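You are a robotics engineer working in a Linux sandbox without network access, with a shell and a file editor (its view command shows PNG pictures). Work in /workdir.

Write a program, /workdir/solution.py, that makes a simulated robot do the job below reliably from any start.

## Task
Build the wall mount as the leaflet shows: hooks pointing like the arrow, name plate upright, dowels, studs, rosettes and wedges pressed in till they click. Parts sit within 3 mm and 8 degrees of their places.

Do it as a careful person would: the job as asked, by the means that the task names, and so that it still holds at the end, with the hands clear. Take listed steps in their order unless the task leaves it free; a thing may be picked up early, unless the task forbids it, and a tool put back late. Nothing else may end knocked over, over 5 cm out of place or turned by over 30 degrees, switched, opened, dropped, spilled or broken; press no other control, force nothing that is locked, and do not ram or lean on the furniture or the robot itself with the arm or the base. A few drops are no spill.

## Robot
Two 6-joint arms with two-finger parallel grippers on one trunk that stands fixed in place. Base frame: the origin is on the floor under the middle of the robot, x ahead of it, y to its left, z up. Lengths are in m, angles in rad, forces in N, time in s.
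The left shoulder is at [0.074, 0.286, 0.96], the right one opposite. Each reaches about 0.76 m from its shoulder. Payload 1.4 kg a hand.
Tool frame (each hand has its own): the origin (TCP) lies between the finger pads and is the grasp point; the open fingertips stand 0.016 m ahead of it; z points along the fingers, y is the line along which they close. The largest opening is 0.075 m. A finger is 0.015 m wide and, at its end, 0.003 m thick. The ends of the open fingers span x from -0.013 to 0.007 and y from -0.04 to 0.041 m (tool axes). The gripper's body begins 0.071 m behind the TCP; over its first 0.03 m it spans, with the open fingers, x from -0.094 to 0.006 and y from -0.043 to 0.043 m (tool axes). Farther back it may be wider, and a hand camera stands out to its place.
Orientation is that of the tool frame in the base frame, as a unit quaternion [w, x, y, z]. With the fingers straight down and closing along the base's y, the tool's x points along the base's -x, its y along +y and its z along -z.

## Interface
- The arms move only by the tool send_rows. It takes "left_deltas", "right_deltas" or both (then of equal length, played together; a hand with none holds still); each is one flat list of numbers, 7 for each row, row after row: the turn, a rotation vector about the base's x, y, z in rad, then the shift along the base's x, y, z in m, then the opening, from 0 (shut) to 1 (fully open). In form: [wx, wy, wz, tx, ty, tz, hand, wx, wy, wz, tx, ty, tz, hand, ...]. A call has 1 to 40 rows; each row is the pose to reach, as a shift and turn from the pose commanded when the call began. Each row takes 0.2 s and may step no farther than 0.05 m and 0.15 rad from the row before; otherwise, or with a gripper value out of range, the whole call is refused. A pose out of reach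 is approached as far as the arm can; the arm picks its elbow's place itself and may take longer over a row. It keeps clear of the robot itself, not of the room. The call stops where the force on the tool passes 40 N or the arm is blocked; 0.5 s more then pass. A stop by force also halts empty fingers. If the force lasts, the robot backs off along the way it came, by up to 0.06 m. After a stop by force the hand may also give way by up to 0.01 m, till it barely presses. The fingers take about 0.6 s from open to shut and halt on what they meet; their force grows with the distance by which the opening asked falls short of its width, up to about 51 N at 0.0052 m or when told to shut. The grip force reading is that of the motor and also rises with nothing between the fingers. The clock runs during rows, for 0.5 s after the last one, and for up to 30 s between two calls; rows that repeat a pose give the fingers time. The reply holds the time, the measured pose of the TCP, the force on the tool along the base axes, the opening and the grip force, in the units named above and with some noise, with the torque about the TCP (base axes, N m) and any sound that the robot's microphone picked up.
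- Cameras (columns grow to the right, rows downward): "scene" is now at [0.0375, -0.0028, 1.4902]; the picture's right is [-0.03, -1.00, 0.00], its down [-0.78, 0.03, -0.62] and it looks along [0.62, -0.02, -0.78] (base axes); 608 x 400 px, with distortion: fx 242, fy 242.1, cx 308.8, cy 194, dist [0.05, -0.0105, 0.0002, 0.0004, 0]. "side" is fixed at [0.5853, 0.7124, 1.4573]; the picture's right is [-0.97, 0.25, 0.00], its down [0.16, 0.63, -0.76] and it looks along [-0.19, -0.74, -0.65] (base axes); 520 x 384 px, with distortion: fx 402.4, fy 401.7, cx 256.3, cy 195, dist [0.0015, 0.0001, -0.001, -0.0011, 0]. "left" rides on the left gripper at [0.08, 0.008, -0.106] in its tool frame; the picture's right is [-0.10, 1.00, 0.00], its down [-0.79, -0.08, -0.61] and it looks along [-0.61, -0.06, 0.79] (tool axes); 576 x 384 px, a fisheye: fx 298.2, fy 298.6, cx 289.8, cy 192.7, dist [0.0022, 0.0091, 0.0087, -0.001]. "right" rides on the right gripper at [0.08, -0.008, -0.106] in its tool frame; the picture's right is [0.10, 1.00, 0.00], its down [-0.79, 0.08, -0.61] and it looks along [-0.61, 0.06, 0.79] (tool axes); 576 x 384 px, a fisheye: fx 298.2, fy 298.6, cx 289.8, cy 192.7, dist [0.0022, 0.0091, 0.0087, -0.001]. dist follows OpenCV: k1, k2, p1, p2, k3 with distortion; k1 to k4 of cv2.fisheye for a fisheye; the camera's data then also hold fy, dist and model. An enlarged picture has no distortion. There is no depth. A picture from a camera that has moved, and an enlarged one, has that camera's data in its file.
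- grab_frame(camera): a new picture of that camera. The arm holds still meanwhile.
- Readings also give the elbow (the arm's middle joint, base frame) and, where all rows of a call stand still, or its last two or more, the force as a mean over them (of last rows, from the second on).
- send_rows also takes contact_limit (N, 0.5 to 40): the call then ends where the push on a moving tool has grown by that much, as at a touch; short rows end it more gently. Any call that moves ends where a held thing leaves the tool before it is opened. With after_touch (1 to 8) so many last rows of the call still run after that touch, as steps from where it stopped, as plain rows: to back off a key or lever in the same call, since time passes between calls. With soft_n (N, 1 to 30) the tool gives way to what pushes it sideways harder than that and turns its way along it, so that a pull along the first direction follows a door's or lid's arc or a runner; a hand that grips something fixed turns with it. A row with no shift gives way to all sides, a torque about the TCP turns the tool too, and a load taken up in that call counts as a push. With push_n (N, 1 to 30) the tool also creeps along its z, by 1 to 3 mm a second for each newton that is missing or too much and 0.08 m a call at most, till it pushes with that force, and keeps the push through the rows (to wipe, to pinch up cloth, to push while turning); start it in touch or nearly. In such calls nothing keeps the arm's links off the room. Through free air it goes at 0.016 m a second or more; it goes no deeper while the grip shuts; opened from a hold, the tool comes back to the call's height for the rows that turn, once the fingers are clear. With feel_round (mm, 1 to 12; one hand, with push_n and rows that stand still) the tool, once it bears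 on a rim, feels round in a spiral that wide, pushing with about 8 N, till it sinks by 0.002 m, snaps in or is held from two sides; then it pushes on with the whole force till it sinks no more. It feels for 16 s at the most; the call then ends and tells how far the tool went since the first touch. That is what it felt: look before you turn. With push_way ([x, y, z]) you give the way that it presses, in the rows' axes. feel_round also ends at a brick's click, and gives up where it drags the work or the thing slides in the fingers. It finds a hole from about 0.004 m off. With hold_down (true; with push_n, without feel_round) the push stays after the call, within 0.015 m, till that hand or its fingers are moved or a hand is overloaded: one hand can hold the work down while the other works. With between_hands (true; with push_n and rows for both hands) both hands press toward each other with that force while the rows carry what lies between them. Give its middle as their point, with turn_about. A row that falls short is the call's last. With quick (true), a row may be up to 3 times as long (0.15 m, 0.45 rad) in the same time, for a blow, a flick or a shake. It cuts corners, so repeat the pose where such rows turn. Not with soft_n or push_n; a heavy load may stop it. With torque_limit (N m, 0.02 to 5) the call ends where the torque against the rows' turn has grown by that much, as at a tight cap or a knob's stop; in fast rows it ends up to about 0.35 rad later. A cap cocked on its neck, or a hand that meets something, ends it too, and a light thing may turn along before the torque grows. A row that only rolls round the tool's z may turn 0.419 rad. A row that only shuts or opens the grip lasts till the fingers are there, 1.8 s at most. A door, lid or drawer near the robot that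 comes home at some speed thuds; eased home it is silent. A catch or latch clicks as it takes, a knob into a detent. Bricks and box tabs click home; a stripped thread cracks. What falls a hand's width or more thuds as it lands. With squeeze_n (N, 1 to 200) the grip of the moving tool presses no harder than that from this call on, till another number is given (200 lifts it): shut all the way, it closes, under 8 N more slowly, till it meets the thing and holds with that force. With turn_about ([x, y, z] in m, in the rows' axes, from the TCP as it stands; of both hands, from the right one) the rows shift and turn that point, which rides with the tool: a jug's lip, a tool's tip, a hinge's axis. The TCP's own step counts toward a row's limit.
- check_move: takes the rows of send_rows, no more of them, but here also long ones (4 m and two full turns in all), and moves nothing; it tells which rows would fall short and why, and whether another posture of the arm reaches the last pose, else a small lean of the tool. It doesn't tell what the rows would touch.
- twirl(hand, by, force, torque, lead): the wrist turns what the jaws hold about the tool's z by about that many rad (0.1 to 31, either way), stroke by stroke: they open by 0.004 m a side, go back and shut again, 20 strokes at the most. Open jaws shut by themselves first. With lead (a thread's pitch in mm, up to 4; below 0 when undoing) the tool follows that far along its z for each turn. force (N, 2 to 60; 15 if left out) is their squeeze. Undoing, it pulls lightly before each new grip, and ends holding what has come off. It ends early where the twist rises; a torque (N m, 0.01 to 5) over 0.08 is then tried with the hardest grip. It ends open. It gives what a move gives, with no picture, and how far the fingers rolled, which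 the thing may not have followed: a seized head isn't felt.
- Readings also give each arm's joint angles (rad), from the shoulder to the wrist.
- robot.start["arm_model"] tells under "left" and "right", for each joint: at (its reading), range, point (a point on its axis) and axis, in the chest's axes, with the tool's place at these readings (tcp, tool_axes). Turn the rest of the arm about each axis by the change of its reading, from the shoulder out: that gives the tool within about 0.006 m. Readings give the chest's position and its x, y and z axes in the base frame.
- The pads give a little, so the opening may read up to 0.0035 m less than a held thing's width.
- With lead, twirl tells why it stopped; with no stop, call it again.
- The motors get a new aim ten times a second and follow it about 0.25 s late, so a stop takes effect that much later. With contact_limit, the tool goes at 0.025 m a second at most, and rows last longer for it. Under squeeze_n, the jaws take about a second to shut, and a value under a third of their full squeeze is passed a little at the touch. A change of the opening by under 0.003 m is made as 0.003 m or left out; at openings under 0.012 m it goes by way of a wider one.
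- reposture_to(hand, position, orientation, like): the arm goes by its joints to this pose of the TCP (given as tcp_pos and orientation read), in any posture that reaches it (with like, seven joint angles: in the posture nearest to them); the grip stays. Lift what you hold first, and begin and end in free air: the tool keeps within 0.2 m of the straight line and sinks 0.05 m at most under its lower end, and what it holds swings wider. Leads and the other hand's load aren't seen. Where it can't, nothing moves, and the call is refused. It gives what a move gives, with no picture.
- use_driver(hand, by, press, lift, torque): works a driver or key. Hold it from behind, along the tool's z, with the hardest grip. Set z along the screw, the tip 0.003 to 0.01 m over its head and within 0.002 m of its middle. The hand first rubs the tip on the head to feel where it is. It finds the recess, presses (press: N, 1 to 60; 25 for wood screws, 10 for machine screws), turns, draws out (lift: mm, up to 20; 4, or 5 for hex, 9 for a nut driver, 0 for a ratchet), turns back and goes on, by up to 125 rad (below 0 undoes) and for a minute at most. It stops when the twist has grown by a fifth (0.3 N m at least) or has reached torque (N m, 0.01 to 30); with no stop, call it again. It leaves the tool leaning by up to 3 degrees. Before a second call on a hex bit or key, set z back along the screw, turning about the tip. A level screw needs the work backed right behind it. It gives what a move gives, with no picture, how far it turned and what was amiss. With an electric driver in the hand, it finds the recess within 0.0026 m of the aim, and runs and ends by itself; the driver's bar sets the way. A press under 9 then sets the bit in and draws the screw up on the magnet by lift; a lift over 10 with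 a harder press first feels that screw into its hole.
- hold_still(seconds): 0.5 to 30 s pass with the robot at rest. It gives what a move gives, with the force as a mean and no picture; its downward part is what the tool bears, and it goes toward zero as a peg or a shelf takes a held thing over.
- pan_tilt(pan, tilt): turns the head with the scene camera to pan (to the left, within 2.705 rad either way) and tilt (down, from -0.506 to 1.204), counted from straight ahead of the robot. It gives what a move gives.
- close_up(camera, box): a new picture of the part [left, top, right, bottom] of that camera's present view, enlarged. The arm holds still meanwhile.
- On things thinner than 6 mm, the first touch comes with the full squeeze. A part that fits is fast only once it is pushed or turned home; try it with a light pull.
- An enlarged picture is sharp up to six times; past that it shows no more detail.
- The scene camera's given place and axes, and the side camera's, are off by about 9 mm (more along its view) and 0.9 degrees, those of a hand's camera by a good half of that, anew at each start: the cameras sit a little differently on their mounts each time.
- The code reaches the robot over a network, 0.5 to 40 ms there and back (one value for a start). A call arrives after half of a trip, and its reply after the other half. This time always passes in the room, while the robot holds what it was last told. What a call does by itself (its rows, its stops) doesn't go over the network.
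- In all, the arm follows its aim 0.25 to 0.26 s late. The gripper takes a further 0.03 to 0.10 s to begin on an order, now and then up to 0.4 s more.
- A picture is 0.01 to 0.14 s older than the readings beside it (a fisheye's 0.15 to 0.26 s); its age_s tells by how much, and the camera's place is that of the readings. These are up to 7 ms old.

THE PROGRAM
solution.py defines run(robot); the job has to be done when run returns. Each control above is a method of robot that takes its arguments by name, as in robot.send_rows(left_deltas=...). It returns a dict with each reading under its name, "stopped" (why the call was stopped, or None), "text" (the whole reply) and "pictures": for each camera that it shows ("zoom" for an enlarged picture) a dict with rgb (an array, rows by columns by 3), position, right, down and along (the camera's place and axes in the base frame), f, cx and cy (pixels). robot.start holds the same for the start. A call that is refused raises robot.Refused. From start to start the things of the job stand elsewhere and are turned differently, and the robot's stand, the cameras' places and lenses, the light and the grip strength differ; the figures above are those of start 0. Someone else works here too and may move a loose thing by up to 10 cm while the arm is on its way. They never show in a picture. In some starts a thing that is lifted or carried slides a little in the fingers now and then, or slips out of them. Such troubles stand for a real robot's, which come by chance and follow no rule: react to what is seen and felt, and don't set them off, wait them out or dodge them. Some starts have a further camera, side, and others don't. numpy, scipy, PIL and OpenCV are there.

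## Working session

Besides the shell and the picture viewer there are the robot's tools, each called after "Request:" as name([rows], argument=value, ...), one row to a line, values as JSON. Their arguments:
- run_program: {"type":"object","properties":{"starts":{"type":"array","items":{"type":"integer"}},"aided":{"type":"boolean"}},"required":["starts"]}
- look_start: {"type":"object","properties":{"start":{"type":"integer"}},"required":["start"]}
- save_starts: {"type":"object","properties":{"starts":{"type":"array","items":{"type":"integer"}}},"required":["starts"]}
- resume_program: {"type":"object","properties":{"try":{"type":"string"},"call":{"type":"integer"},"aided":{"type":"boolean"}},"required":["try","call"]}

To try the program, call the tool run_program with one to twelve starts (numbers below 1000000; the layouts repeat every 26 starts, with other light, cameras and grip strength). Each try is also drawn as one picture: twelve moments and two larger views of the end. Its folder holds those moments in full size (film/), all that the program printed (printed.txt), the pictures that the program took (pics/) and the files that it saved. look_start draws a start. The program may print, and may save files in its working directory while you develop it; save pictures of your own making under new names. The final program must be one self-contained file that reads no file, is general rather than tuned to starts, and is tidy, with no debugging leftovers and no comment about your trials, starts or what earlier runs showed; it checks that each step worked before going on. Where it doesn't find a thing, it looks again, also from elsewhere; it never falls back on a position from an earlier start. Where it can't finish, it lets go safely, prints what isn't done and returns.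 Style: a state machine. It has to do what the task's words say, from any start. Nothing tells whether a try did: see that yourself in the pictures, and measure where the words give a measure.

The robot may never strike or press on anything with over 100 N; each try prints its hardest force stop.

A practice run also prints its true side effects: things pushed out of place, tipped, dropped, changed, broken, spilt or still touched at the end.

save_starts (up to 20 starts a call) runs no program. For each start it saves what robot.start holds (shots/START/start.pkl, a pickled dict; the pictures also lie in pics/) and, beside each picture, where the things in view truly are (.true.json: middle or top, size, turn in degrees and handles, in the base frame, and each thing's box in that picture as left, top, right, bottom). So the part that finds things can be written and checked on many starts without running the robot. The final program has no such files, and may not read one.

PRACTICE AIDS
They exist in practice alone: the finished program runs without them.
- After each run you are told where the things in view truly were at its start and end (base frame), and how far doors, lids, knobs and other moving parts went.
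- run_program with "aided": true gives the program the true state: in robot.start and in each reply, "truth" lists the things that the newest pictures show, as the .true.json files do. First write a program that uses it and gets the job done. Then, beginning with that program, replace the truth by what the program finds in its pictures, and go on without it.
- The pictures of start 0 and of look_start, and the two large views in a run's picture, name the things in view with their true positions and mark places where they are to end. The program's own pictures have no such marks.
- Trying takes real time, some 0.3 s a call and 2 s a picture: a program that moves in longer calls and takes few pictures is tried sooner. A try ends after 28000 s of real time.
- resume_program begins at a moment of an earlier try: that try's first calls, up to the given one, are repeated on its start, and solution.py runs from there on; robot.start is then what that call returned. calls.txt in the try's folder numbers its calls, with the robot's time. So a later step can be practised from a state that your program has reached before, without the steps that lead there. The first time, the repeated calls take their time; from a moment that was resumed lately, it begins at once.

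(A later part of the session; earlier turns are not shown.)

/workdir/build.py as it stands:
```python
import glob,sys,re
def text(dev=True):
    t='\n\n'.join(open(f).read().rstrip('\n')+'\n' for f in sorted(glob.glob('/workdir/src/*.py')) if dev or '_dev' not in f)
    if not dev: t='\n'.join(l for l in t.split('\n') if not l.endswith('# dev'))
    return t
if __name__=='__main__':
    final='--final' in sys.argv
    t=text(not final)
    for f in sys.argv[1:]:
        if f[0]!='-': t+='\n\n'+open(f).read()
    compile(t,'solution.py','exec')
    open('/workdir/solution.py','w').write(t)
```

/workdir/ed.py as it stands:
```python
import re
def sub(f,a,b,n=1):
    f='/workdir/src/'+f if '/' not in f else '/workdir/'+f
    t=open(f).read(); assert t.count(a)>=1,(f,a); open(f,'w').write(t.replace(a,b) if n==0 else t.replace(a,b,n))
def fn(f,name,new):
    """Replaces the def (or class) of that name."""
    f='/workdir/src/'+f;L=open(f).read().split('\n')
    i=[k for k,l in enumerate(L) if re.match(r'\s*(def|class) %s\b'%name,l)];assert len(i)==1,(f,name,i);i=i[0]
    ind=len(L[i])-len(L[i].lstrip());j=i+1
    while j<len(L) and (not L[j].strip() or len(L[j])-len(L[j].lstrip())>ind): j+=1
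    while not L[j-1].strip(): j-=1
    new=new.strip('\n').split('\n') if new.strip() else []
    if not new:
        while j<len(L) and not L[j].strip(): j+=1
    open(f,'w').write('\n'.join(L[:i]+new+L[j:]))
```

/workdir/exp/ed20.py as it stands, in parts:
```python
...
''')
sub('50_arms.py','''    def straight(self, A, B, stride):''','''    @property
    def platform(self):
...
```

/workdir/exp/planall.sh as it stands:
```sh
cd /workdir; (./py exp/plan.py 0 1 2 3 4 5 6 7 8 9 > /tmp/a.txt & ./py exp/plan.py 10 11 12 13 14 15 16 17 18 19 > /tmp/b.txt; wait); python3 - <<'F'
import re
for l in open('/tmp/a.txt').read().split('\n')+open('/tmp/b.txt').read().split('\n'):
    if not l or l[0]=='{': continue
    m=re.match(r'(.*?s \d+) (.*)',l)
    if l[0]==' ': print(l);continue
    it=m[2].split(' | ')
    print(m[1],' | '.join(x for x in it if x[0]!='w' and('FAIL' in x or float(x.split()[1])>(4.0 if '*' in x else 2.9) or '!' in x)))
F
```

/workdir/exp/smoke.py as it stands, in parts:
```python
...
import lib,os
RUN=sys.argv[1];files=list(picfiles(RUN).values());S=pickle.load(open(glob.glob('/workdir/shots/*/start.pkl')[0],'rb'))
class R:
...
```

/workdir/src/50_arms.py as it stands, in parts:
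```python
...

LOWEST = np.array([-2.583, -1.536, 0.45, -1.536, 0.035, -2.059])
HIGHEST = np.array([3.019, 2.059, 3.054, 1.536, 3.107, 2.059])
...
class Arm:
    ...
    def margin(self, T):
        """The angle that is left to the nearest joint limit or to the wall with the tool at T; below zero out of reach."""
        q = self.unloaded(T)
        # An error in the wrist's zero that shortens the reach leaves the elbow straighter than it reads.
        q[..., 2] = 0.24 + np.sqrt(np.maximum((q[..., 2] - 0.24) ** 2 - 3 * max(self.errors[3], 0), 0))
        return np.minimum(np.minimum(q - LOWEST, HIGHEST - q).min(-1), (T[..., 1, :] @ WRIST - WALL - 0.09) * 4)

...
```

```bash
cd /workdir && python3 - <<'E'
import sys; sys.path.insert(0,'/workdir')
from ed import *
sub('50_arms.py','[-2.583, -1.536, 0.45, -1.536','[-2.583, -1.536, 0.035, -1.536')
sub('50_arms.py','''        # An error in the wrist's zero that shortens the reach leaves the elbow straighter than it reads.
        q[..., 2] = 0.24 + np.sqrt(np.maximum((q[..., 2] - 0.24) ** 2 - 3 * max(self.errors[3], 0), 0))
''','''        # The elbow is straight at 0.24 and has to keep some bend; more so where the wrist's error shortens the reach.
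        q[..., 2] = LOWEST[2] - 0.21 + np.sqrt(np.maximum((q[..., 2] - 0.24) ** 2 - 3 * max(self.errors[3], 0), 0))
''')
E
python3 build.py && ./py exp/smoke.py 012_start19 29 2>&1 | tail -3; (time bash exp/planall.sh) 2>&1 | tail -30 | cut -c1-200
```

```text
== SURVEY dowel 19 s, cpu 20, 432 MB
  #53 t0 right 22  at [-334.3 -421.4  290.2] F [0, 0, 0] gap 26.0/0 
     lag [0.0 0.0 0.0 | 0.0 0.0 -0.0]
Traceback (most recent call last):
  File "/workdir/exp/plan.py", line 35, in <module>
    r=plan_touch(apply(pl.pose,EZ*pl.kind.shape.corners[:,2].max()),8*MM*(pl.kind is WEDGE),arms,Surroundings(fixed.plus(shapes_of([q for q in parts if q is not best.part]))))
  File "/workdir/src/58_planning.py", line 238, in plan_touch
    ways = [shifted(tools, by) for by in (0, stroke / 2, stroke, EZ * 0.02)]
                                             ~~~~~~~^~~
TypeError: unsupported operand type(s) for /: 'Surroundings' and 'int'
Traceback (most recent call last):
  File "/workdir/exp/plan.py", line 35, in <module>
    r=plan_touch(apply(pl.pose,EZ*pl.kind.shape.corners[:,2].max()),8*MM*(pl.kind is WEDGE),arms,Surroundings(fixed.plus(shapes_of([q for q in parts if q is not best.part]))))
  File "/workdir/src/58_planning.py", line 238, in plan_touch
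    ways = [shifted(tools, by) for by in (0, stroke / 2, stroke, EZ * 0.02)]
                                             ~~~~~~~^~~
TypeError: unsupported operand type(s) for /: 'Surroundings' and 'int'

real	0m20.673s
user	0m36.658s
sys	0m2.052s
```

```bash
cd /workdir && cp solution.py exp/sol_022.py && ls inject.txt resume.txt 2>&1
```

```text
ls: cannot access 'inject.txt': No such file or directory
ls: cannot access 'resume.txt': No such file or directory
```

Request:
run_program(starts=[78,79,82,83,87,88,92])

```text
start 78: the program ran to its end; ended at 1158 s after 786 calls; force stops 0; side effects: none; picture: runs/022_start78/film.png
truly, at the start (base frame, m): walnut batten middle [0.518, 0.193, 0.758], turned -90.0 degrees; pine hook middle [0.358, 0.364, 0.786], turned -55.0 degrees; pine hook middle [0.497, 0.325, 0.786], turned -58.0 degrees; walnut batten middle [0.518, -0.297, 0.758], turned -90.0 degrees; pine hook middle [0.364, 0.168, 0.786], turned -72.0 degrees; pine hook middle [0.59, 0.335, 0.786], turned 18.0 degrees; name plate middle [0.374, -0.039, 0.755], turned 25.0 degrees; maple dowel middle [0.45, -0.339, 0.768], turned -96.0 degrees; maple dowel middle [0.344, -0.1, 0.768], turned -69.0 degrees; maple dowel middle [0.666, -0.447, 0.757], turned -142.0 degrees; maple dowel middle [0.592, -0.398, 0.768], turned -117.0 degrees; red wedge middle [0.393, -0.43, 0.769], turned -90.0 degrees; red wedge middle [0.463, -0.43, 0.769], turned -90.0 degrees; red wedge middle [0.533, -0.43, 0.769], turned -90.0 degrees; red wedge middle [0.603, -0.43, 0.769], turned -90.0 degrees; brass stud middle [0.552, 0.329, 0.766], turned -36.0 degrees
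truly, at the end (base frame, m): walnut batten middle [0.538, 0.022, 0.777], turned -90.0 degrees; pine hook middle [0.59, 0.022, 0.805], turned -91.0 degrees; pine hook middle [0.509, -0.127, 0.805], turned -90.0 degrees; walnut batten middle [0.538, -0.128, 0.777], turned -90.0 degrees; pine hook middle [0.591, -0.128, 0.805], turned -89.0 degrees; pine hook middle [0.508, 0.022, 0.805], turned -90.0 degrees; name plate middle [0.538, -0.053, 0.774], turned -89.0 degrees; maple dowel middle [0.459, -0.128, 0.774], turned -156.0 degrees; maple dowel middle [0.617, 0.023, 0.774], turned -68.0 degrees; maple dowel middle [0.617, -0.127, 0.774], turned -173.0 degrees; maple dowel middle [0.459, 0.022, 0.774], turned 78.0 degrees; red wedge middle [0.485, -0.127, 0.788], turned -90.0 degrees; red wedge middle [0.484, 0.023, 0.788], turned -90.0 degrees; red wedge middle [0.566, 0.023, 0.788], turned -91.0 degrees; red wedge middle [0.567, -0.127, 0.788], turned -89.0 degrees; brass stud middle [0.538, -0.021, 0.775], turned -81.0 degrees
Done. said 3 calls 786 1938 s

start 79: the program ran to its end; ended at 1116 s after 793 calls; force stops 0; side effects: none; picture: runs/022_start79/film.png
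truly, at the start (base frame, m): walnut batten middle [0.468, 0.243, 0.758], turned -90.0 degrees; pine hook middle [0.356, 0.462, 0.749], turned -156.0 degrees; pine hook middle [0.605, 0.39, 0.786], turned -104.0 degrees; walnut batten middle [0.588, -0.431, 0.755], turned -90.0 degrees; pine hook middle [0.499, 0.464, 0.749], turned -119.0 degrees; pine hook middle [0.447, 0.307, 0.786], turned 127.0 degrees; name plate middle [0.318, 0.015, 0.755], turned 178.0 degrees; maple dowel middle [0.296, -0.398, 0.768], turned -154.0 degrees; maple dowel middle [0.353, -0.194, 0.768], turned -41.0 degrees; maple dowel middle [0.458, -0.287, 0.768], turned 77.0 degrees; maple dowel middle [0.54, -0.22, 0.768], turned 66.0 degrees; red wedge middle [0.343, -0.38, 0.769], turned -90.0 degrees; red wedge middle [0.413, -0.38, 0.769], turned -90.0 degrees; red wedge middle [0.483, -0.38, 0.769], turned -90.0 degrees; red wedge middle [0.553, -0.38, 0.769], turned -90.0 degrees; brass stud middle [0.354, -0.114, 0.766], turned 135.0 degrees
truly, at the end (base frame, m): walnut batten middle [0.489, 0.073, 0.777], turned -90.0 degrees; pine hook middle [0.46, 0.073, 0.805], turned -90.0 degrees; pine hook middle [0.542, -0.078, 0.805], turned -90.0 degrees; walnut batten middle [0.488, -0.077, 0.777], turned -90.0 degrees; pine hook middle [0.46, -0.077, 0.805], turned -90.0 degrees; pine hook middle [0.541, 0.073, 0.805], turned -90.0 degrees; name plate middle [0.489, -0.002, 0.774], turned -90.0 degrees; maple dowel middle [0.409, -0.077, 0.774], turned 177.0 degrees; maple dowel middle [0.568, 0.073, 0.774], turned -41.0 degrees; maple dowel middle [0.41, 0.073, 0.774], turned 91.0 degrees; maple dowel middle [0.567, -0.077, 0.774], turned 66.0 degrees; red wedge middle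 [0.517, -0.077, 0.788], turned -88.0 degrees; red wedge middle [0.435, 0.073, 0.788], turned -90.0 degrees; red wedge middle [0.435, -0.077, 0.788], turned -90.0 degrees; red wedge middle [0.517, 0.073, 0.788], turned -90.0 degrees; brass stud middle [0.489, -0.033, 0.775], turned -15.0 degrees
Done. said 0 calls 793 1933 s

start 82: the program ran to its end; ended at 1269 s after 833 calls; force stops 0; side effects: none; picture: runs/022_start82/film.png
truly, at the start (base frame, m): walnut batten middle [0.649, 0.432, 0.758], turned -177.0 degrees; pine hook middle [0.44, 0.319, 0.786], turned 76.0 degrees; pine hook middle [0.56, 0.287, 0.786], turned 10.0 degrees; walnut batten middle [0.518, -0.197, 0.758], turned -90.0 degrees; pine hook middle [0.385, 0.469, 0.786], turned 2.0 degrees; pine hook middle [0.364, 0.277, 0.786], turned -99.0 degrees; name plate middle [0.353, 0.057, 0.755], turned 147.0 degrees; maple dowel middle [0.343, -0.363, 0.768], turned -149.0 degrees; maple dowel middle [0.357, -0.223, 0.768], turned 137.0 degrees; maple dowel middle [0.649, -0.379, 0.757], turned 54.0 degrees; maple dowel middle [0.625, -0.294, 0.768], turned -59.0 degrees; red wedge middle [0.393, -0.33, 0.769], turned -90.0 degrees; red wedge middle [0.463, -0.33, 0.769], turned -90.0 degrees; red wedge middle [0.533, -0.33, 0.769], turned -90.0 degrees; red wedge middle [0.603, -0.33, 0.769], turned -90.0 degrees; brass stud middle [0.362, 0.339, 0.766], turned -176.0 degrees
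truly, at the end (base frame, m): walnut batten middle [0.538, 0.123, 0.777], turned 90.0 degrees; pine hook middle [0.509, 0.123, 0.805], turned -90.0 degrees; pine hook middle [0.511, -0.027, 0.805], turned -90.0 degrees; walnut batten middle [0.539, -0.027, 0.777], turned -90.0 degrees; pine hook middle [0.592, -0.027, 0.805], turned -90.0 degrees; pine hook middle [0.591, 0.124, 0.805], turned -89.0 degrees; name plate middle [0.538, 0.048, 0.774], turned -90.0 degrees; maple dowel middle [0.618, -0.026, 0.774], turned -148.0 degrees; maple dowel middle [0.617, 0.124, 0.774], turned 122.0 degrees; maple dowel middle [0.459, 0.123, 0.774], turned 100.0 degrees; maple dowel middle [0.46, -0.027, 0.774], turned -88.0 degrees; red wedge middle [0.567, 0.124, 0.788], turned -90.0 degrees; red wedge middle [0.485, 0.123, 0.788], turned -89.0 degrees; red wedge middle [0.568, -0.026, 0.788], turned -90.0 degrees; red wedge middle [0.486, -0.027, 0.788], turned -90.0 degrees; brass stud middle [0.539, 0.079, 0.775], turned -56.0 degrees
Done. said 2 calls 833 2102 s

start 83: the program ran to its end; ended at 1433 s after 1004 calls; force stops 0; side effects: none; picture: runs/022_start83/film.png
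truly, at the start (base frame, m): walnut batten middle [0.568, 0.343, 0.758], turned -90.0 degrees; pine hook middle [0.405, 0.427, 0.786], turned 159.0 degrees; pine hook middle [0.546, 0.432, 0.786], turned 50.0 degrees; walnut batten middle [0.517, -0.145, 0.758], turned 84.0 degrees; pine hook middle [0.41, 0.152, 0.786], turned -83.0 degrees; pine hook middle [0.672, 0.513, 0.786], turned 104.0 degrees; name plate middle [0.423, 0.343, 0.755], turned -67.0 degrees; maple dowel middle [0.39, -0.28, 0.768], turned 132.0 degrees; maple dowel middle [0.537, -0.304, 0.768], turned -96.0 degrees; maple dowel middle [0.589, -0.33, 0.757], turned -33.0 degrees; maple dowel middle [0.688, -0.185, 0.768], turned 57.0 degrees; red wedge middle [0.443, -0.28, 0.769], turned -90.0 degrees; red wedge middle [0.513, -0.28, 0.769], turned -90.0 degrees; red wedge middle [0.583, -0.28, 0.769], turned -90.0 degrees; red wedge middle [0.653, -0.28, 0.769], turned -90.0 degrees; brass stud middle [0.406, 0.485, 0.766], turned 58.0 degrees
truly, at the end (base frame, m): walnut batten middle [0.589, 0.173, 0.777], turned -90.0 degrees; pine hook middle [0.642, 0.023, 0.805], turned -90.0 degrees; pine hook middle [0.56, 0.173, 0.805], turned -90.0 degrees; walnut batten middle [0.589, 0.023, 0.777], turned 90.0 degrees; pine hook middle [0.642, 0.173, 0.805], turned -89.0 degrees; pine hook middle [0.56, 0.023, 0.805], turned -90.0 degrees; name plate middle [0.589, 0.098, 0.774], turned -89.0 degrees; maple dowel middle [0.668, 0.173, 0.774], turned 148.0 degrees; maple dowel middle [0.511, 0.023, 0.774], turned -155.0 degrees; maple dowel middle [0.51, 0.173, 0.774], turned -17.0 degrees; maple dowel middle [0.668, 0.023, 0.774], turned 103.0 degrees; red wedge middle [0.537, 0.023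, 0.788], turned -90.0 degrees; red wedge middle [0.536, 0.173, 0.788], turned 90.0 degrees; red wedge middle [0.618, 0.173, 0.788], turned -89.0 degrees; red wedge middle [0.618, 0.023, 0.788], turned -90.0 degrees; brass stud middle [0.589, 0.129, 0.775], turned 149.0 degrees
Done. said 1 calls 1004 2418 s

start 87: the program ran to its end; ended at 1229 s after 847 calls; force stops 0; side effects: none; picture: runs/022_start87/film.png
truly, at the start (base frame, m): walnut batten middle [0.568, 0.293, 0.758], turned -90.0 degrees; pine hook middle [0.553, 0.396, 0.786], turned 64.0 degrees; pine hook middle [0.611, 0.363, 0.786], turned -90.0 degrees; walnut batten middle [0.568, -0.197, 0.758], turned -90.0 degrees; pine hook middle [0.525, 0.517, 0.749], turned -126.0 degrees; pine hook middle [0.637, 0.468, 0.786], turned -14.0 degrees; name plate middle [0.4, 0.046, 0.755], turned -29.0 degrees; maple dowel middle [0.379, -0.248, 0.757], turned 108.0 degrees; maple dowel middle [0.411, -0.336, 0.768], turned 122.0 degrees; maple dowel middle [0.617, -0.298, 0.768], turned 53.0 degrees; maple dowel middle [0.719, -0.184, 0.757], turned -162.0 degrees; red wedge middle [0.443, -0.33, 0.769], turned -90.0 degrees; red wedge middle [0.513, -0.33, 0.769], turned -90.0 degrees; red wedge middle [0.583, -0.33, 0.769], turned -90.0 degrees; red wedge middle [0.653, -0.33, 0.769], turned -90.0 degrees; brass stud middle [0.449, 0.325, 0.766], turned 53.0 degrees
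truly, at the end (base frame, m): walnut batten middle [0.589, 0.123, 0.777], turned -90.0 degrees; pine hook middle [0.56, 0.123, 0.805], turned -90.0 degrees; pine hook middle [0.641, 0.122, 0.805], turned -90.0 degrees; walnut batten middle [0.589, -0.027, 0.777], turned -90.0 degrees; pine hook middle [0.56, -0.026, 0.805], turned -90.0 degrees; pine hook middle [0.641, -0.027, 0.805], turned -90.0 degrees; name plate middle [0.589, 0.048, 0.774], turned -90.0 degrees; maple dowel middle [0.667, 0.123, 0.774], turned 138.0 degrees; maple dowel middle [0.51, -0.027, 0.774], turned -43.0 degrees; maple dowel middle [0.509, 0.123, 0.774], turned 67.0 degrees; maple dowel middle [0.668, -0.027, 0.774], turned -146.0 degrees; red wedge middle [0.536, -0.027, 0.788], turned -90.0 degrees; red wedge middle [0.535, 0.123, 0.788], turned -90.0 degrees; red wedge middle [0.617, 0.123, 0.788], turned -90.0 degrees; red wedge middle [0.617, -0.027, 0.788], turned -90.0 degrees; brass stud middle [0.588, 0.017, 0.775], turned 38.0 degrees
Done. said 0 calls 847 2105 s

start 88: the program ran to its end; ended at 1250 s after 893 calls; force stops 0; side effects: none; picture: runs/022_start88/film.png
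truly, at the start (base frame, m): walnut batten middle [0.628, 0.461, 0.758], turned 175.0 degrees; pine hook middle [0.563, 0.286, 0.786], turned -123.0 degrees; pine hook middle [0.513, 0.401, 0.786], turned 121.0 degrees; walnut batten middle [0.518, -0.197, 0.758], turned -90.0 degrees; pine hook middle [0.418, 0.525, 0.749], turned 170.0 degrees; pine hook middle [0.358, 0.256, 0.786], turned -108.0 degrees; name plate middle [0.362, 0.057, 0.755], turned -78.0 degrees; maple dowel middle [0.628, -0.381, 0.757], turned -76.0 degrees; maple dowel middle [0.369, -0.317, 0.768], turned 104.0 degrees; maple dowel middle [0.436, -0.298, 0.768], turned -152.0 degrees; maple dowel middle [0.603, -0.295, 0.768], turned 107.0 degrees; red wedge middle [0.393, -0.33, 0.769], turned -90.0 degrees; red wedge middle [0.463, -0.33, 0.769], turned -90.0 degrees; red wedge middle [0.533, -0.33, 0.769], turned -90.0 degrees; red wedge middle [0.603, -0.33, 0.769], turned -90.0 degrees; brass stud middle [0.481, 0.28, 0.766], turned 141.0 degrees
truly, at the end (base frame, m): walnut batten middle [0.539, 0.123, 0.777], turned 90.0 degrees; pine hook middle [0.592, -0.027, 0.805], turned -89.0 degrees; pine hook middle [0.51, 0.122, 0.805], turned -90.0 degrees; walnut batten middle [0.539, -0.027, 0.777], turned -90.0 degrees; pine hook middle [0.51, -0.027, 0.805], turned -90.0 degrees; pine hook middle [0.591, 0.122, 0.805], turned -91.0 degrees; name plate middle [0.539, 0.048, 0.774], turned -90.0 degrees; maple dowel middle [0.46, 0.123, 0.774], turned -1.0 degrees; maple dowel middle [0.618, 0.123, 0.774], turned 165.0 degrees; maple dowel middle [0.46, -0.027, 0.774], turned 149.0 degrees; maple dowel middle [0.618, -0.027, 0.774], turned -163.0 degrees; red wedge middle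 [0.567, 0.123, 0.788], turned 89.0 degrees; red wedge middle [0.485, 0.123, 0.788], turned -90.0 degrees; red wedge middle [0.486, -0.027, 0.788], turned -90.0 degrees; red wedge middle [0.568, -0.027, 0.788], turned -89.0 degrees; brass stud middle [0.539, 0.017, 0.775], turned 83.0 degrees
Done. said 4 calls 893 2190 s

start 92: the program ran to its end; ended at 1169 s after 803 calls; force stops 0; side effects: none; picture: runs/022_start92/film.png
truly, at the start (base frame, m): walnut batten middle [0.468, 0.293, 0.758], turned -90.0 degrees; pine hook middle [0.457, 0.4, 0.786], turned 138.0 degrees; pine hook middle [0.402, 0.401, 0.786], turned -25.0 degrees; walnut batten middle [0.468, -0.197, 0.758], turned -90.0 degrees; pine hook middle [0.316, 0.342, 0.786], turned -14.0 degrees; pine hook middle [0.332, 0.247, 0.786], turned 76.0 degrees; name plate middle [0.279, -0.033, 0.751], turned 90.0 degrees; maple dowel middle [0.451, -0.243, 0.768], turned -154.0 degrees; maple dowel middle [0.39, -0.243, 0.768], turned -105.0 degrees; maple dowel middle [0.314, -0.337, 0.768], turned -31.0 degrees; maple dowel middle [0.636, -0.225, 0.757], turned -172.0 degrees; red wedge middle [0.343, -0.33, 0.769], turned -90.0 degrees; red wedge middle [0.413, -0.33, 0.769], turned -90.0 degrees; red wedge middle [0.483, -0.33, 0.769], turned -90.0 degrees; red wedge middle [0.553, -0.33, 0.769], turned -90.0 degrees; brass stud middle [0.369, 0.057, 0.766], turned -156.0 degrees
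truly, at the end (base frame, m): walnut batten middle [0.488, 0.123, 0.777], turned -90.0 degrees; pine hook middle [0.459, -0.027, 0.805], turned -90.0 degrees; pine hook middle [0.459, 0.123, 0.805], turned -90.0 degrees; walnut batten middle [0.488, -0.027, 0.777], turned -90.0 degrees; pine hook middle [0.541, -0.027, 0.805], turned -90.0 degrees; pine hook middle [0.541, 0.123, 0.805], turned -90.0 degrees; name plate middle [0.488, 0.048, 0.774], turned -90.0 degrees; maple dowel middle [0.409, -0.027, 0.774], turned 161.0 degrees; maple dowel middle [0.567, -0.027, 0.774], turned -1.0 degrees; maple dowel middle [0.567, 0.123, 0.774], turned 59.0 degrees; maple dowel middle [0.409, 0.123, 0.774], turned 68.0 degrees; red wedge middle [0.517, 0.123, 0.788], turned 90.0 degrees; red wedge middle [0.435, 0.123, 0.788], turned -90.0 degrees; red wedge middle [0.435, -0.027, 0.788], turned -90.0 degrees; red wedge middle [0.517, -0.027, 0.788], turned -90.0 degrees; brass stud middle [0.488, 0.079, 0.775], turned 114.0 degrees
Done. said 3 calls 803 2048 s
```

```bash
cd /workdir; ./tr 022 | cut -c1-170; for d in runs/022_start*; do echo $d $(grep -c "heard: snap" $d/log.txt) $(grep -c "heard: pop" $d/log.txt) $(grep -c "thud" $d/log.txt); done
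```

```text
--- 022_start78
422 CARRY hook SAY carry: the left hand did not get through: stopped in row 13 (left hand): the held thing left the tool; the commanded pose is now the measured one
424 RECOVER hook SAY The hook has left the fingers.
488 ALIGN hook release at [-37.6 -75.   19. ] +44/-0 True
506 CHECK hook SAY The hook is off its place.
656 FINISH None SAY Done.
--- 022_start79
641 FINISH None SAY Done.
--- 022_start82
380 ALIGN hook release at [44.4 75.  19. ] +20/-1 True
505 CARRY wedge SAY carry: the right hand did not get through: stopped in row 18 (right hand): the held thing left the tool; the commanded pose is now the measured one
507 RECOVER wedge SAY The wedge has left the fingers.
695 FINISH None SAY Done.
--- 022_start83
41 ALIGN dowel release at [79. 75.  9.] +45/-45 True
133 GRASP dowel SAY grasp: the fingers stay 3 mm short of their place on the dowel
156 ENTER dowel BLOCKED
373 ENTER stud BLOCKED
417 ENTER rosette BLOCKED
836 FINISH None SAY Done.
--- 022_start87
316 ENTER stud BLOCKED
702 FINISH None SAY Done.
--- 022_start88
129 ENTER dowel BLOCKED
144 ENTER dowel BLOCKED
158 ENTER dowel BLOCKED
169 ENTER dowel BLOCKED
221 CARRY batten SAY carry: the left hand did not get through: stopped in row 8 (left hand): the held thing left the tool; the commanded pose is now the measured one
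223 RECOVER batten SAY The batten has left the fingers.
332 ENTER stud BLOCKED
566 CARRY wedge SAY carry: the right hand did not get through: stopped in row 15 (right hand): the held thing left the tool; the commanded pose is now the measured one
568 RECOVER wedge SAY The wedge has left the fingers.
757 FINISH None SAY Done.
--- 022_start92
39 CHECK plate SAY The plate is not where it was taken to be.
114 ENTER dowel BLOCKED
168 ALIGN dowel release at [-142.  -26.    0.] +10/0 False
240 APPROACH batten SAY The batten is not where it was taken to be.
408 CHECK rosette SAY The rosette is not where it was taken to be.
724 FINISH None SAY Done.
runs/022_start78 12 0 0
runs/022_start79 12 0 0
runs/022_start82 12 0 1
runs/022_start83 12 0 0
runs/022_start87 12 0 0
runs/022_start88 12 0 1
runs/022_start92 12 0 0
```

```bash
cd /workdir && cat exp/strays.py; cat src/42_parts.py; tail -60 v/strays0.txt | cut -c1-170
```

```text
# strays.py RUNS N [kinds]: how often a dropped part that lies level can be taken
from lib import *
log.__globals__['LOG'][0]=open('/dev/null','w')
rng=np.random.default_rng(1);N=int(sys.argv[2]);tot=Counter()
for run in sys.argv[1].split(','):
    plans=[];n=-1
    for l in open(f'runs/{run}/log.txt'):
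        if l.startswith('== PLAN'): n+=1
        if l.startswith('route ') and (not plans or plans[-1][1]!=n): plans.append((l.split()[1],n))
    for kind in KINDS:
        if len(sys.argv)>3 and kind.name not in sys.argv[3]: continue
        ns=[n for k,n in plans if k==kind.name];job=job_at(run,'PLAN',ns[len(ns)//2]);b=job.bench;b.failures=[]
        if not b.loose(kind): continue
        part=b.loose(kind)[0];places=[p for p in PLACES if p.kind is kind and p not in [q.place for q in b.parts]];S=b.surroundings(part);src=part.middle;out=[];t=time.time()
        while len(out)<N:
            pl=places[rng.integers(len(places))];xy=src[:2]+rng.uniform(.1,1)*(pl.pose[:2,3]-src[:2])+rng.normal(0,.045,2)
            if xy[0]<-.22: continue
            r=rng.choice({'dowel':[1,1,1,1,0],'batten':[0,0,0,1],'plate':[0,0,0,0,1],'stud':[2,2,2,1],'rosette':[1,1,2,3,3],'hook':[1,2,1,2,3],'wedge':[1,1,1,2]}[kind.name]);yaw=rng.uniform(-np.pi,np.pi)
            T=flat_pose(*xy,float(S.relief.at(np.r_[xy,0])),yaw)@kind.rests[r].pose
            P=apply(T,kind.shape.skin)
            if S.relief.clearance(P)<-.6*MM or (S.relief.at(P)>P[:,2].min()-MM).mean()<.6: continue
            part.pose=T;tr=plan_transfer(part,places,job.rig.arms,S,4);res='ok' if tr else 'none'
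            if not tr:
                d=plan_drag(part,job.rig.arms,S);res='nodrag'
                if d:
                    part.pose=shifted(T,d[2]);res='dragok' if plan_transfer(part,places,job.rig.arms,S,4) else 'dragno'
            elif tr.source.play<2.2*MM: res='tight'
            out.append(res);tot[kind.name,res]+=1
            if res not in('ok','tight'): print('   ',run,kind.name,res,'rest',r,(T[:3,3]/MM).round(),'yaw',round(yaw/DEG),flush=True)
        print(run,kind.name,dict(Counter(out)),'%.0fs'%(time.time()-t),flush=True)
print(sorted(tot.items()))
# ---------------------------------------------------------------- the parts
# A part's origin is the middle of its foot; its axes are the work frame's once it is fitted.

def turned_shape(*profiles, rounded=False):
    shape = Shape(1.2 * MM)
    for profile in profiles:
        shape.add_turned(np.array(profile) * MM, rounded)
    return shape


def hook_shape():
    bends = ((19.2, 47.8, 7.2, 180, 90), (23, 60, 5, -90, 0), (21.2, 63.2, 6.8, 0, 90), (-5.2, 63.2, 6.8, 90, 180))
    profile = [(-12, 0), (12, 0)] + [(x + radius * np.cos(angle), z + radius * np.sin(angle))
                                     for x, z, radius, *ends in bends for angle in np.linspace(*ends, 4) * DEG]
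    shape = Shape(3 * MM, rounding=1 * MM)
    shape.add_prism(np.array(profile) * MM, -9.53 * MM, 9.53 * MM, pose(R=rotation(EX * np.pi / 2)),
                    pieces=[(0, 1, 2, 17), (2, 3, 16, 17), (3, 4, 15, 16), range(4, 16)])
    return shape


def wedge_shape():
    shape = Shape(2 * MM)
    foot, waist, top = (np.c_[rectangle(0, 0, thick, wide), np.full(4, z)] * MM
                        for thick, wide, z in ((4.6, 16, 0), (7, 18, 11), (7, 18, 36)))
    for low, high in ((foot, waist), (waist, top)):
        sides = unit(np.cross(np.roll(low, -1, 0) - low, high - low))
        for i in range(4):
            shape.add_edge(low[i], high[i], sides[i - 1], sides[i])
            if low is foot:
                shape.add_edge(low[i - 1], low[i], -EZ, sides[i - 1])
            else:
                shape.add_edge(high[i - 1], high[i], EZ, sides[i - 1])
    shape.solids.append(Solid(np.vstack([foot, waist, top])))
    return shape


def batten_shape():
    shape = Shape(3 * MM)
    shape.add_prism(rectangle(0, 0, 0.1856, 0.04), 0, 14 * MM)
    for side in (-1, 1):
        shape.add_hole(side * 0.079, 0, 14 * MM, 13.6 * MM)
        shape.add_slot(rectangle(side * 0.041, 0, 32.6 * MM, 20.4 * MM), 14 * MM)
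    return shape


def plate_shape():
    shape = Shape(2 * MM)
    shape.add_prism(rectangle(0, 0, 31.9 * MM, 85.9 * MM), 0, 9 * MM)
    shape.add_rim(rectangle(0, 0, 24 * MM, 44.2 * MM), 9.4 * MM, bright=-1)
    for side in (-1, 1):
        shape.add_hole(0, side * 31.1 * MM, 9 * MM, 7.85 * MM)
    return shape


def resting(shape, roll, pitch):
    """The pose of a shape that is rolled and pitched by so many degrees and rests at the origin."""
    R = rotation(EX * roll * DEG) @ rotation(EY * pitch * DEG)
    return pose(-np.r_[(R @ shape.middle)[:2], (shape.corners @ R[2]).min()], R)


# A way to rest: the pose, and the turn about the vertical after which it looks the same (0 if round).
Rest = namedtuple("Rest", "pose period")


class Kind:
    """A kind of part, with the ways in which it rests on a level ground or leans on something, and its seats in the holders.

    Rests and leans are given as roll, pitch and period in degrees.
    """

    def __init__(self, name, count, colour, shape, rests, leans, seats=()):
        self.name, self.count, self.colour, self.shape, self.seats = name, count, colour, shape, seats
        self.rests, self.leans = ([Rest(resting(shape, roll, pitch), period * DEG) for roll, pitch, period in ways]
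                                  for ways in (rests, [(*lean, 360) for lean in leans]))


DOWEL = Kind("dowel", 4, "pale",
             turned_shape([(4.8, 0), (5.6, 0.55), (6, 1.5), (6, 32.5), (5.6, 33.45), (4.8, 34)], rounded=True),
             [(0, 0, 0), (0, 90, 180)], [(0, 25), (0, 48), (0, 70)], [flat_pose(x, y, 0) for x, y in DOWEL_RACK])
BATTEN = Kind("batten", 2, "walnut", batten_shape(), [(0, 0, 180), (90, 0, 180), (25, 0, 360)], [(0, 8), (15, 8), (-15, 8)])
PLATE = Kind("plate", 1, "slate", plate_shape(), [(0, 0, 180), (0, 90, 360), (0, 25, 360)], [(12, 0), (0, 48)])
STUD = Kind("stud", 2, "brass", turned_shape([(2, 0), (3, 1.25), (3, 19)], [(7, 19), (7, 27), (4, 30)]),
            [(0, 0, 0), (0, 180, 0), (0, 80, 360)], [(0, 30), (0, 55), (0, 110), (0, 135)],
            [flat_pose(x, y, 2 * MM) for x, y in STUD_HOLDERS])
PEG_PROFILE = [(4.8, 0), (6, 1.5), (6, 11)]
PEG = turned_shape(PEG_PROFILE, rounded=True)
ROSETTE = Kind("rosette", 2, "walnut",
               turned_shape(PEG_PROFILE, [(13.93, 11), (13.93, 20.1), (10.9, 23.9), (6, 25.6), (0, 26.1)], rounded=True),
               [(0, 0, 0), (0, 180, 0), (0, 90, 360), (0, 50, 360)], [(0, 25), (0, 125), (0, 155)],
               [flat_pose(x, y, 2 * MM) for x, y in ROSETTE_HOLDERS])
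HOOK = Kind("hook", 4, "pale", hook_shape(),
            [(0, 0, 360), (90, 0, 360), (-90, 0, 360), (0, -90, 360), (0, 180, 360), (0, 75, 360)],
            [(70, 0), (-70, 0), (110, 0), (-110, 0), (0, -70), (0, -110), (25, -90), (-25, -90), (65, -90), (-65, -90)])
WEDGE = Kind("wedge", 4, "red", wedge_shape(), [(0, 0, 180), (0, 90, 360), (90, 0, 360), (0, 180, 180)],
             [(0, 40), (0, 65), (0, 115), (0, 140), (35, 90), (65, 0), (115, 0)],
             [flat_pose(x, y, 0) for x, y in WEDGE_RACK])
KINDS = (DOWEL, BATTEN, PLATE, STUD, ROSETTE, HOOK, WEDGE)


class Part:
    """One of the parts, where it was last seen; the place in the wall mount that it has, and whether it is home.

    A doubtful part is to be looked at from near before the work goes on.
    """

    def __init__(self, kind, T, merit=0.0):
        self.kind, self.pose, self.merit = kind, T, merit
        self.place, self.home, self.seen_closely, self.doubtful = None, False, False, False

    @property
    def middle(self):
        return apply(self.pose, self.kind.shape.middle)

    @property
    def skin(self):
        return apply(self.pose, self.kind.shape.skin)


def shapes_of(parts):
    return [(part.kind.shape, part.pose) for part in parts]
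018_start97 plate {'ok': 16, 'dragno': 4} 30s
    018_start97 stud dragno rest 1 [-182. -348.   30.] yaw -116
    018_start97 stud dragno rest 1 [-126. -289.   30.] yaw 34
    018_start97 stud dragok rest 1 [-64. -64.  61.] yaw -137
    018_start97 stud dragno rest 1 [-209. -154.   19.] yaw 164
    018_start97 stud dragno rest 1 [ -59. -217.   30.] yaw 124
    018_start97 stud dragno rest 1 [-149. -256.   30.] yaw 128
018_start97 stud {'ok': 12, 'tight': 2, 'dragno': 5, 'dragok': 1} 75s
    018_start97 rosette dragok rest 3 [-94. 170.   4.] yaw -150
018_start97 rosette {'ok': 18, 'dragok': 1, 'tight': 1} 106s
018_start97 hook {'ok': 20} 41s
    018_start97 wedge dragno rest 2 [ -34. -135.   28.] yaw 136
    018_start97 wedge dragno rest 2 [ -22. -222.    9.] yaw 140
    018_start97 wedge dragno rest 1 [  17. -237.    3.] yaw -155
    018_start97 wedge dragno rest 2 [-26. -21.  28.] yaw -172
    018_start97 wedge dragok rest 1 [  41. -118.   22.] yaw -6
    018_start97 wedge dragno rest 2 [  81. -169.   28.] yaw -158
    018_start97 wedge dragno rest 1 [  86. -112.   22.] yaw -178
    018_start97 wedge dragok rest 1 [  -4. -315.   18.] yaw 147
    018_start97 wedge dragno rest 1 [ 119. -290.    3.] yaw 131
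    018_start97 wedge dragno rest 1 [ 105. -160.    3.] yaw -99
    018_start97 wedge dragok rest 1 [  38. -122.   22.] yaw -31
018_start97 wedge {'ok': 7, 'tight': 2, 'dragno': 8, 'dragok': 3} 56s
018_start61 dowel {'ok': 20} 44s
    018_start61 batten dragno rest 1 [30. 64. 39.] yaw 141
    018_start61 batten dragno rest 1 [ -2. 295.  20.] yaw -26
    018_start61 batten dragno rest 1 [ 26. 279.  20.] yaw 44
    018_start61 batten dragno rest 1 [ -1. 252.  20.] yaw 141
018_start61 batten {'ok': 16, 'dragno': 4} 14s
    018_start61 plate dragno rest 1 [ -31. -156.   35.] yaw -19
    018_start61 plate dragno rest 1 [45.  8. 35.] yaw 63
    018_start61 plate dragno rest 1 [-25.   7.  35.] yaw 120
    018_start61 plate dragno rest 1 [ -92. -229.   16.] yaw -87
    018_start61 plate dragno rest 1 [ -62. -133.   35.] yaw 63
    018_start61 plate dragno rest 1 [ -86. -244.   16.] yaw -174
018_start61 plate {'ok': 14, 'dragno': 6} 21s
    018_start61 stud dragok rest 1 [-76.   3.  49.] yaw 162
    018_start61 stud dragno rest 1 [-41.  17.  49.] yaw -130
    018_start61 stud dragno rest 1 [-133.  -39.   30.] yaw -143
    018_start61 stud dragno rest 1 [-28.  -7.  49.] yaw 10
018_start61 stud {'ok': 15, 'dragok': 1, 'dragno': 3, 'tight': 1} 38s
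    018_start61 rosette dragno rest 3 [  78. -133.   23.] yaw 101
018_start61 rosette {'ok': 19, 'dragno': 1} 38s
    018_start61 hook dragok rest 2 [ 27. 278.  10.] yaw -172
018_start61 hook {'ok': 19, 'dragok': 1} 32s
    018_start61 wedge dragno rest 1 [  45. -119.   22.] yaw -42
    018_start61 wedge dragok rest 1 [-40. -16.  22.] yaw -83
    018_start61 wedge dragno rest 1 [59. 32. 22.] yaw -145
    018_start61 wedge dragno rest 1 [  43. -184.   22.] yaw 119
    018_start61 wedge dragno rest 2 [  22. -210.    9.] yaw 40
    018_start61 wedge dragno rest 2 [ -41. -332.    9.] yaw 58
    018_start61 wedge dragno rest 1 [  66. -140.   22.] yaw 107
    018_start61 wedge dragno rest 1 [  95. -140.   22.] yaw 179
    018_start61 wedge dragno rest 1 [  96. -200.    3.] yaw 105
    018_start61 wedge dragok rest 1 [  78. -131.   22.] yaw -100
    018_start61 wedge dragno rest 1 [ -23. -252.    3.] yaw 149
    018_start61 wedge dragno rest 1 [  34. -186.    3.] yaw -157
    018_start61 wedge nodrag rest 2 [150.  47.  -2.] yaw -41
018_start61 wedge {'dragno': 10, 'dragok': 2, 'ok': 7, 'nodrag': 1} 67s
[(('batten', 'dragno'), 21), (('batten', 'ok'), 59), (('dowel', 'dragno'), 1), (('dowel', 'ok'), 79), (('hook', 'dragok'), 1), (('hook', 'ok'), 79), (('plate', 'dragno'),
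```

```bash
cd /workdir && for r in 022_start78:422 022_start82:505 022_start88:221 022_start88:566; do n=${r#*:}; W=170 ./lg ${r%:*} "NR>=$n-2 && NR<=$n+16" | grep -v -E "^tray|^==" ; echo; done; grep -h -A8 "has left the fingers" runs/0{16,17,18,19,20,21}_*/log.txt | grep -E "left the fingers" | sort | uniq -c
```

```text
  #517 t767 left 18  at [-28.6 127.9 103.1] F [-0.5, 0.6, -0.2] gap 0.0/38 stopped in row 13 (left hand): the held thing left the tool; the commanded pose is now the meas
SAY carry: the left hand did not get through: stopped in row 13 (left hand): the held thing left the tool; the commanded pose is now the measured one
SAY The hook has left the fingers.
confirm hook [-41.192 377.204  35.001] -0.954 False
found hook 1.318 [ -4.4 209.5  35. ] [ 0. -0.  1.] 14.585
examine left +20/-30 [-10.886  81.237 101.606]
refit batten [0.5 -0.7 -0.1 | 0.7 0.1 -0.2] 0.724 at [-0.3 74.7 18.9]
off by [-0.4 -0.2 0.0 | 0.5 -0.0 -0.0]
placed batten [-0.4 -0.2 0.0 | 0.5 -0.0 -0.0] home True
examine left +10/45 [ -3.176 210.779 111.468]

  #617 t932 right 26  at [ -66.4 -147.7  160.8] F [-1.5, -1.2, 0.4] gap 0.0/39 heard: thud stopped in row 18 (right hand): the held thing left the tool; the commanded pos
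SAY carry: the right hand did not get through: stopped in row 18 (right hand): the held thing left the tool; the commanded pose is now the measured one
SAY The wedge has left the fingers.
confirm wedge [-145.041 -378.17    18.   ] -0.898 False
found wedge 1.372 [ -37.  -204.3    3.5] [1. 0. 0.] 85.846
examine left +30/-30 [-21.439 -63.171  98.562]
refit batten [1.1 -0.3 -0.7 | 0.4 -0.4 0.3] 0.797 at [  0.8 -75.8  18.4]
off by [0.3 -0.4 0.0 | -0.2 -0.3 0.3]
placed batten [0.3 -0.4 0.0 | -0.2 -0.3 0.3] home True
examine right -20/150 [-86.237 -42.301 189.824]

  #270 t379 left 25  at [ 82.4 414.  118.6] F [-0.8, -0.6, -0.1] gap 0.0/44 stopped in row 8 (left hand): the held thing left the tool; the commanded pose is now the meas
SAY carry: the left hand did not get through: stopped in row 8 (left hand): the held thing left the tool; the commanded pose is now the measured one
SAY The batten has left the fingers.
confirm batten [ 89.908 413.122   7.122] -0.132 False
found batten 1.259 [ 83.3 416.3   7.1] [ 0. -0.  1.] 84.597
examine left +30/-15 [ 59.606 422.634  79.545]
refit batten [-0.4 0.2 0.5 | -0.0 -0.1 -0.0] 0.757 at [ 82.9 416.4   0.6]
route batten 2.87 [(0, [0.0, 75.0, 19.0], 1.0)]
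plan left 2.87 width 49.2 ('+30/-5', 7.0, array([ 82.9, 416.4,   0.6])) ('+30/-90', 7.0, array([ 0., 75., 19.])) grip [ 0.     5.719 24.575]
refit batten [-0.1 0.0 0.3 | 0.1 0.1 0.1] 0.734 at [ 82.7 416.5   0.8]

  #676 t922 right 26  at [ -81.2 -249.7  164. ] F [-1.5, -0.3, -0.6] gap 0.0/44 heard: thud stopped in row 15 (right hand): the held thing left the tool; the commanded po
SAY carry: the right hand did not get through: stopped in row 15 (right hand): the held thing left the tool; the commanded pose is now the measured one
SAY The wedge has left the fingers.
confirm wedge [-144.936 -378.121   18.   ] -0.921 False
found wedge 1.422 [ -88.5 -261.     3.5] [0.25 0.97 0.  ] 150.496
examine left +30/-30 [-20.61  -62.614  98.451]
refit batten [-0.3 0.3 -0.3 | 0.2 -0.0 0.3] 0.742 at [  0.4 -74.6  18.7]
off by [0.1 0.5 0.0 | -0.0 -0.1 0.1]
placed batten [0.1 0.5 0.0 | -0.0 -0.1 0.1] home True
examine right +20/-15 [-40.762 -72.009 130.103]

      2 SAY The batten has left the fingers.
      1 SAY The dowel has left the fingers.
      1 SAY The hook has left the fingers.
      1 SAY The wedge has left the fingers.
```

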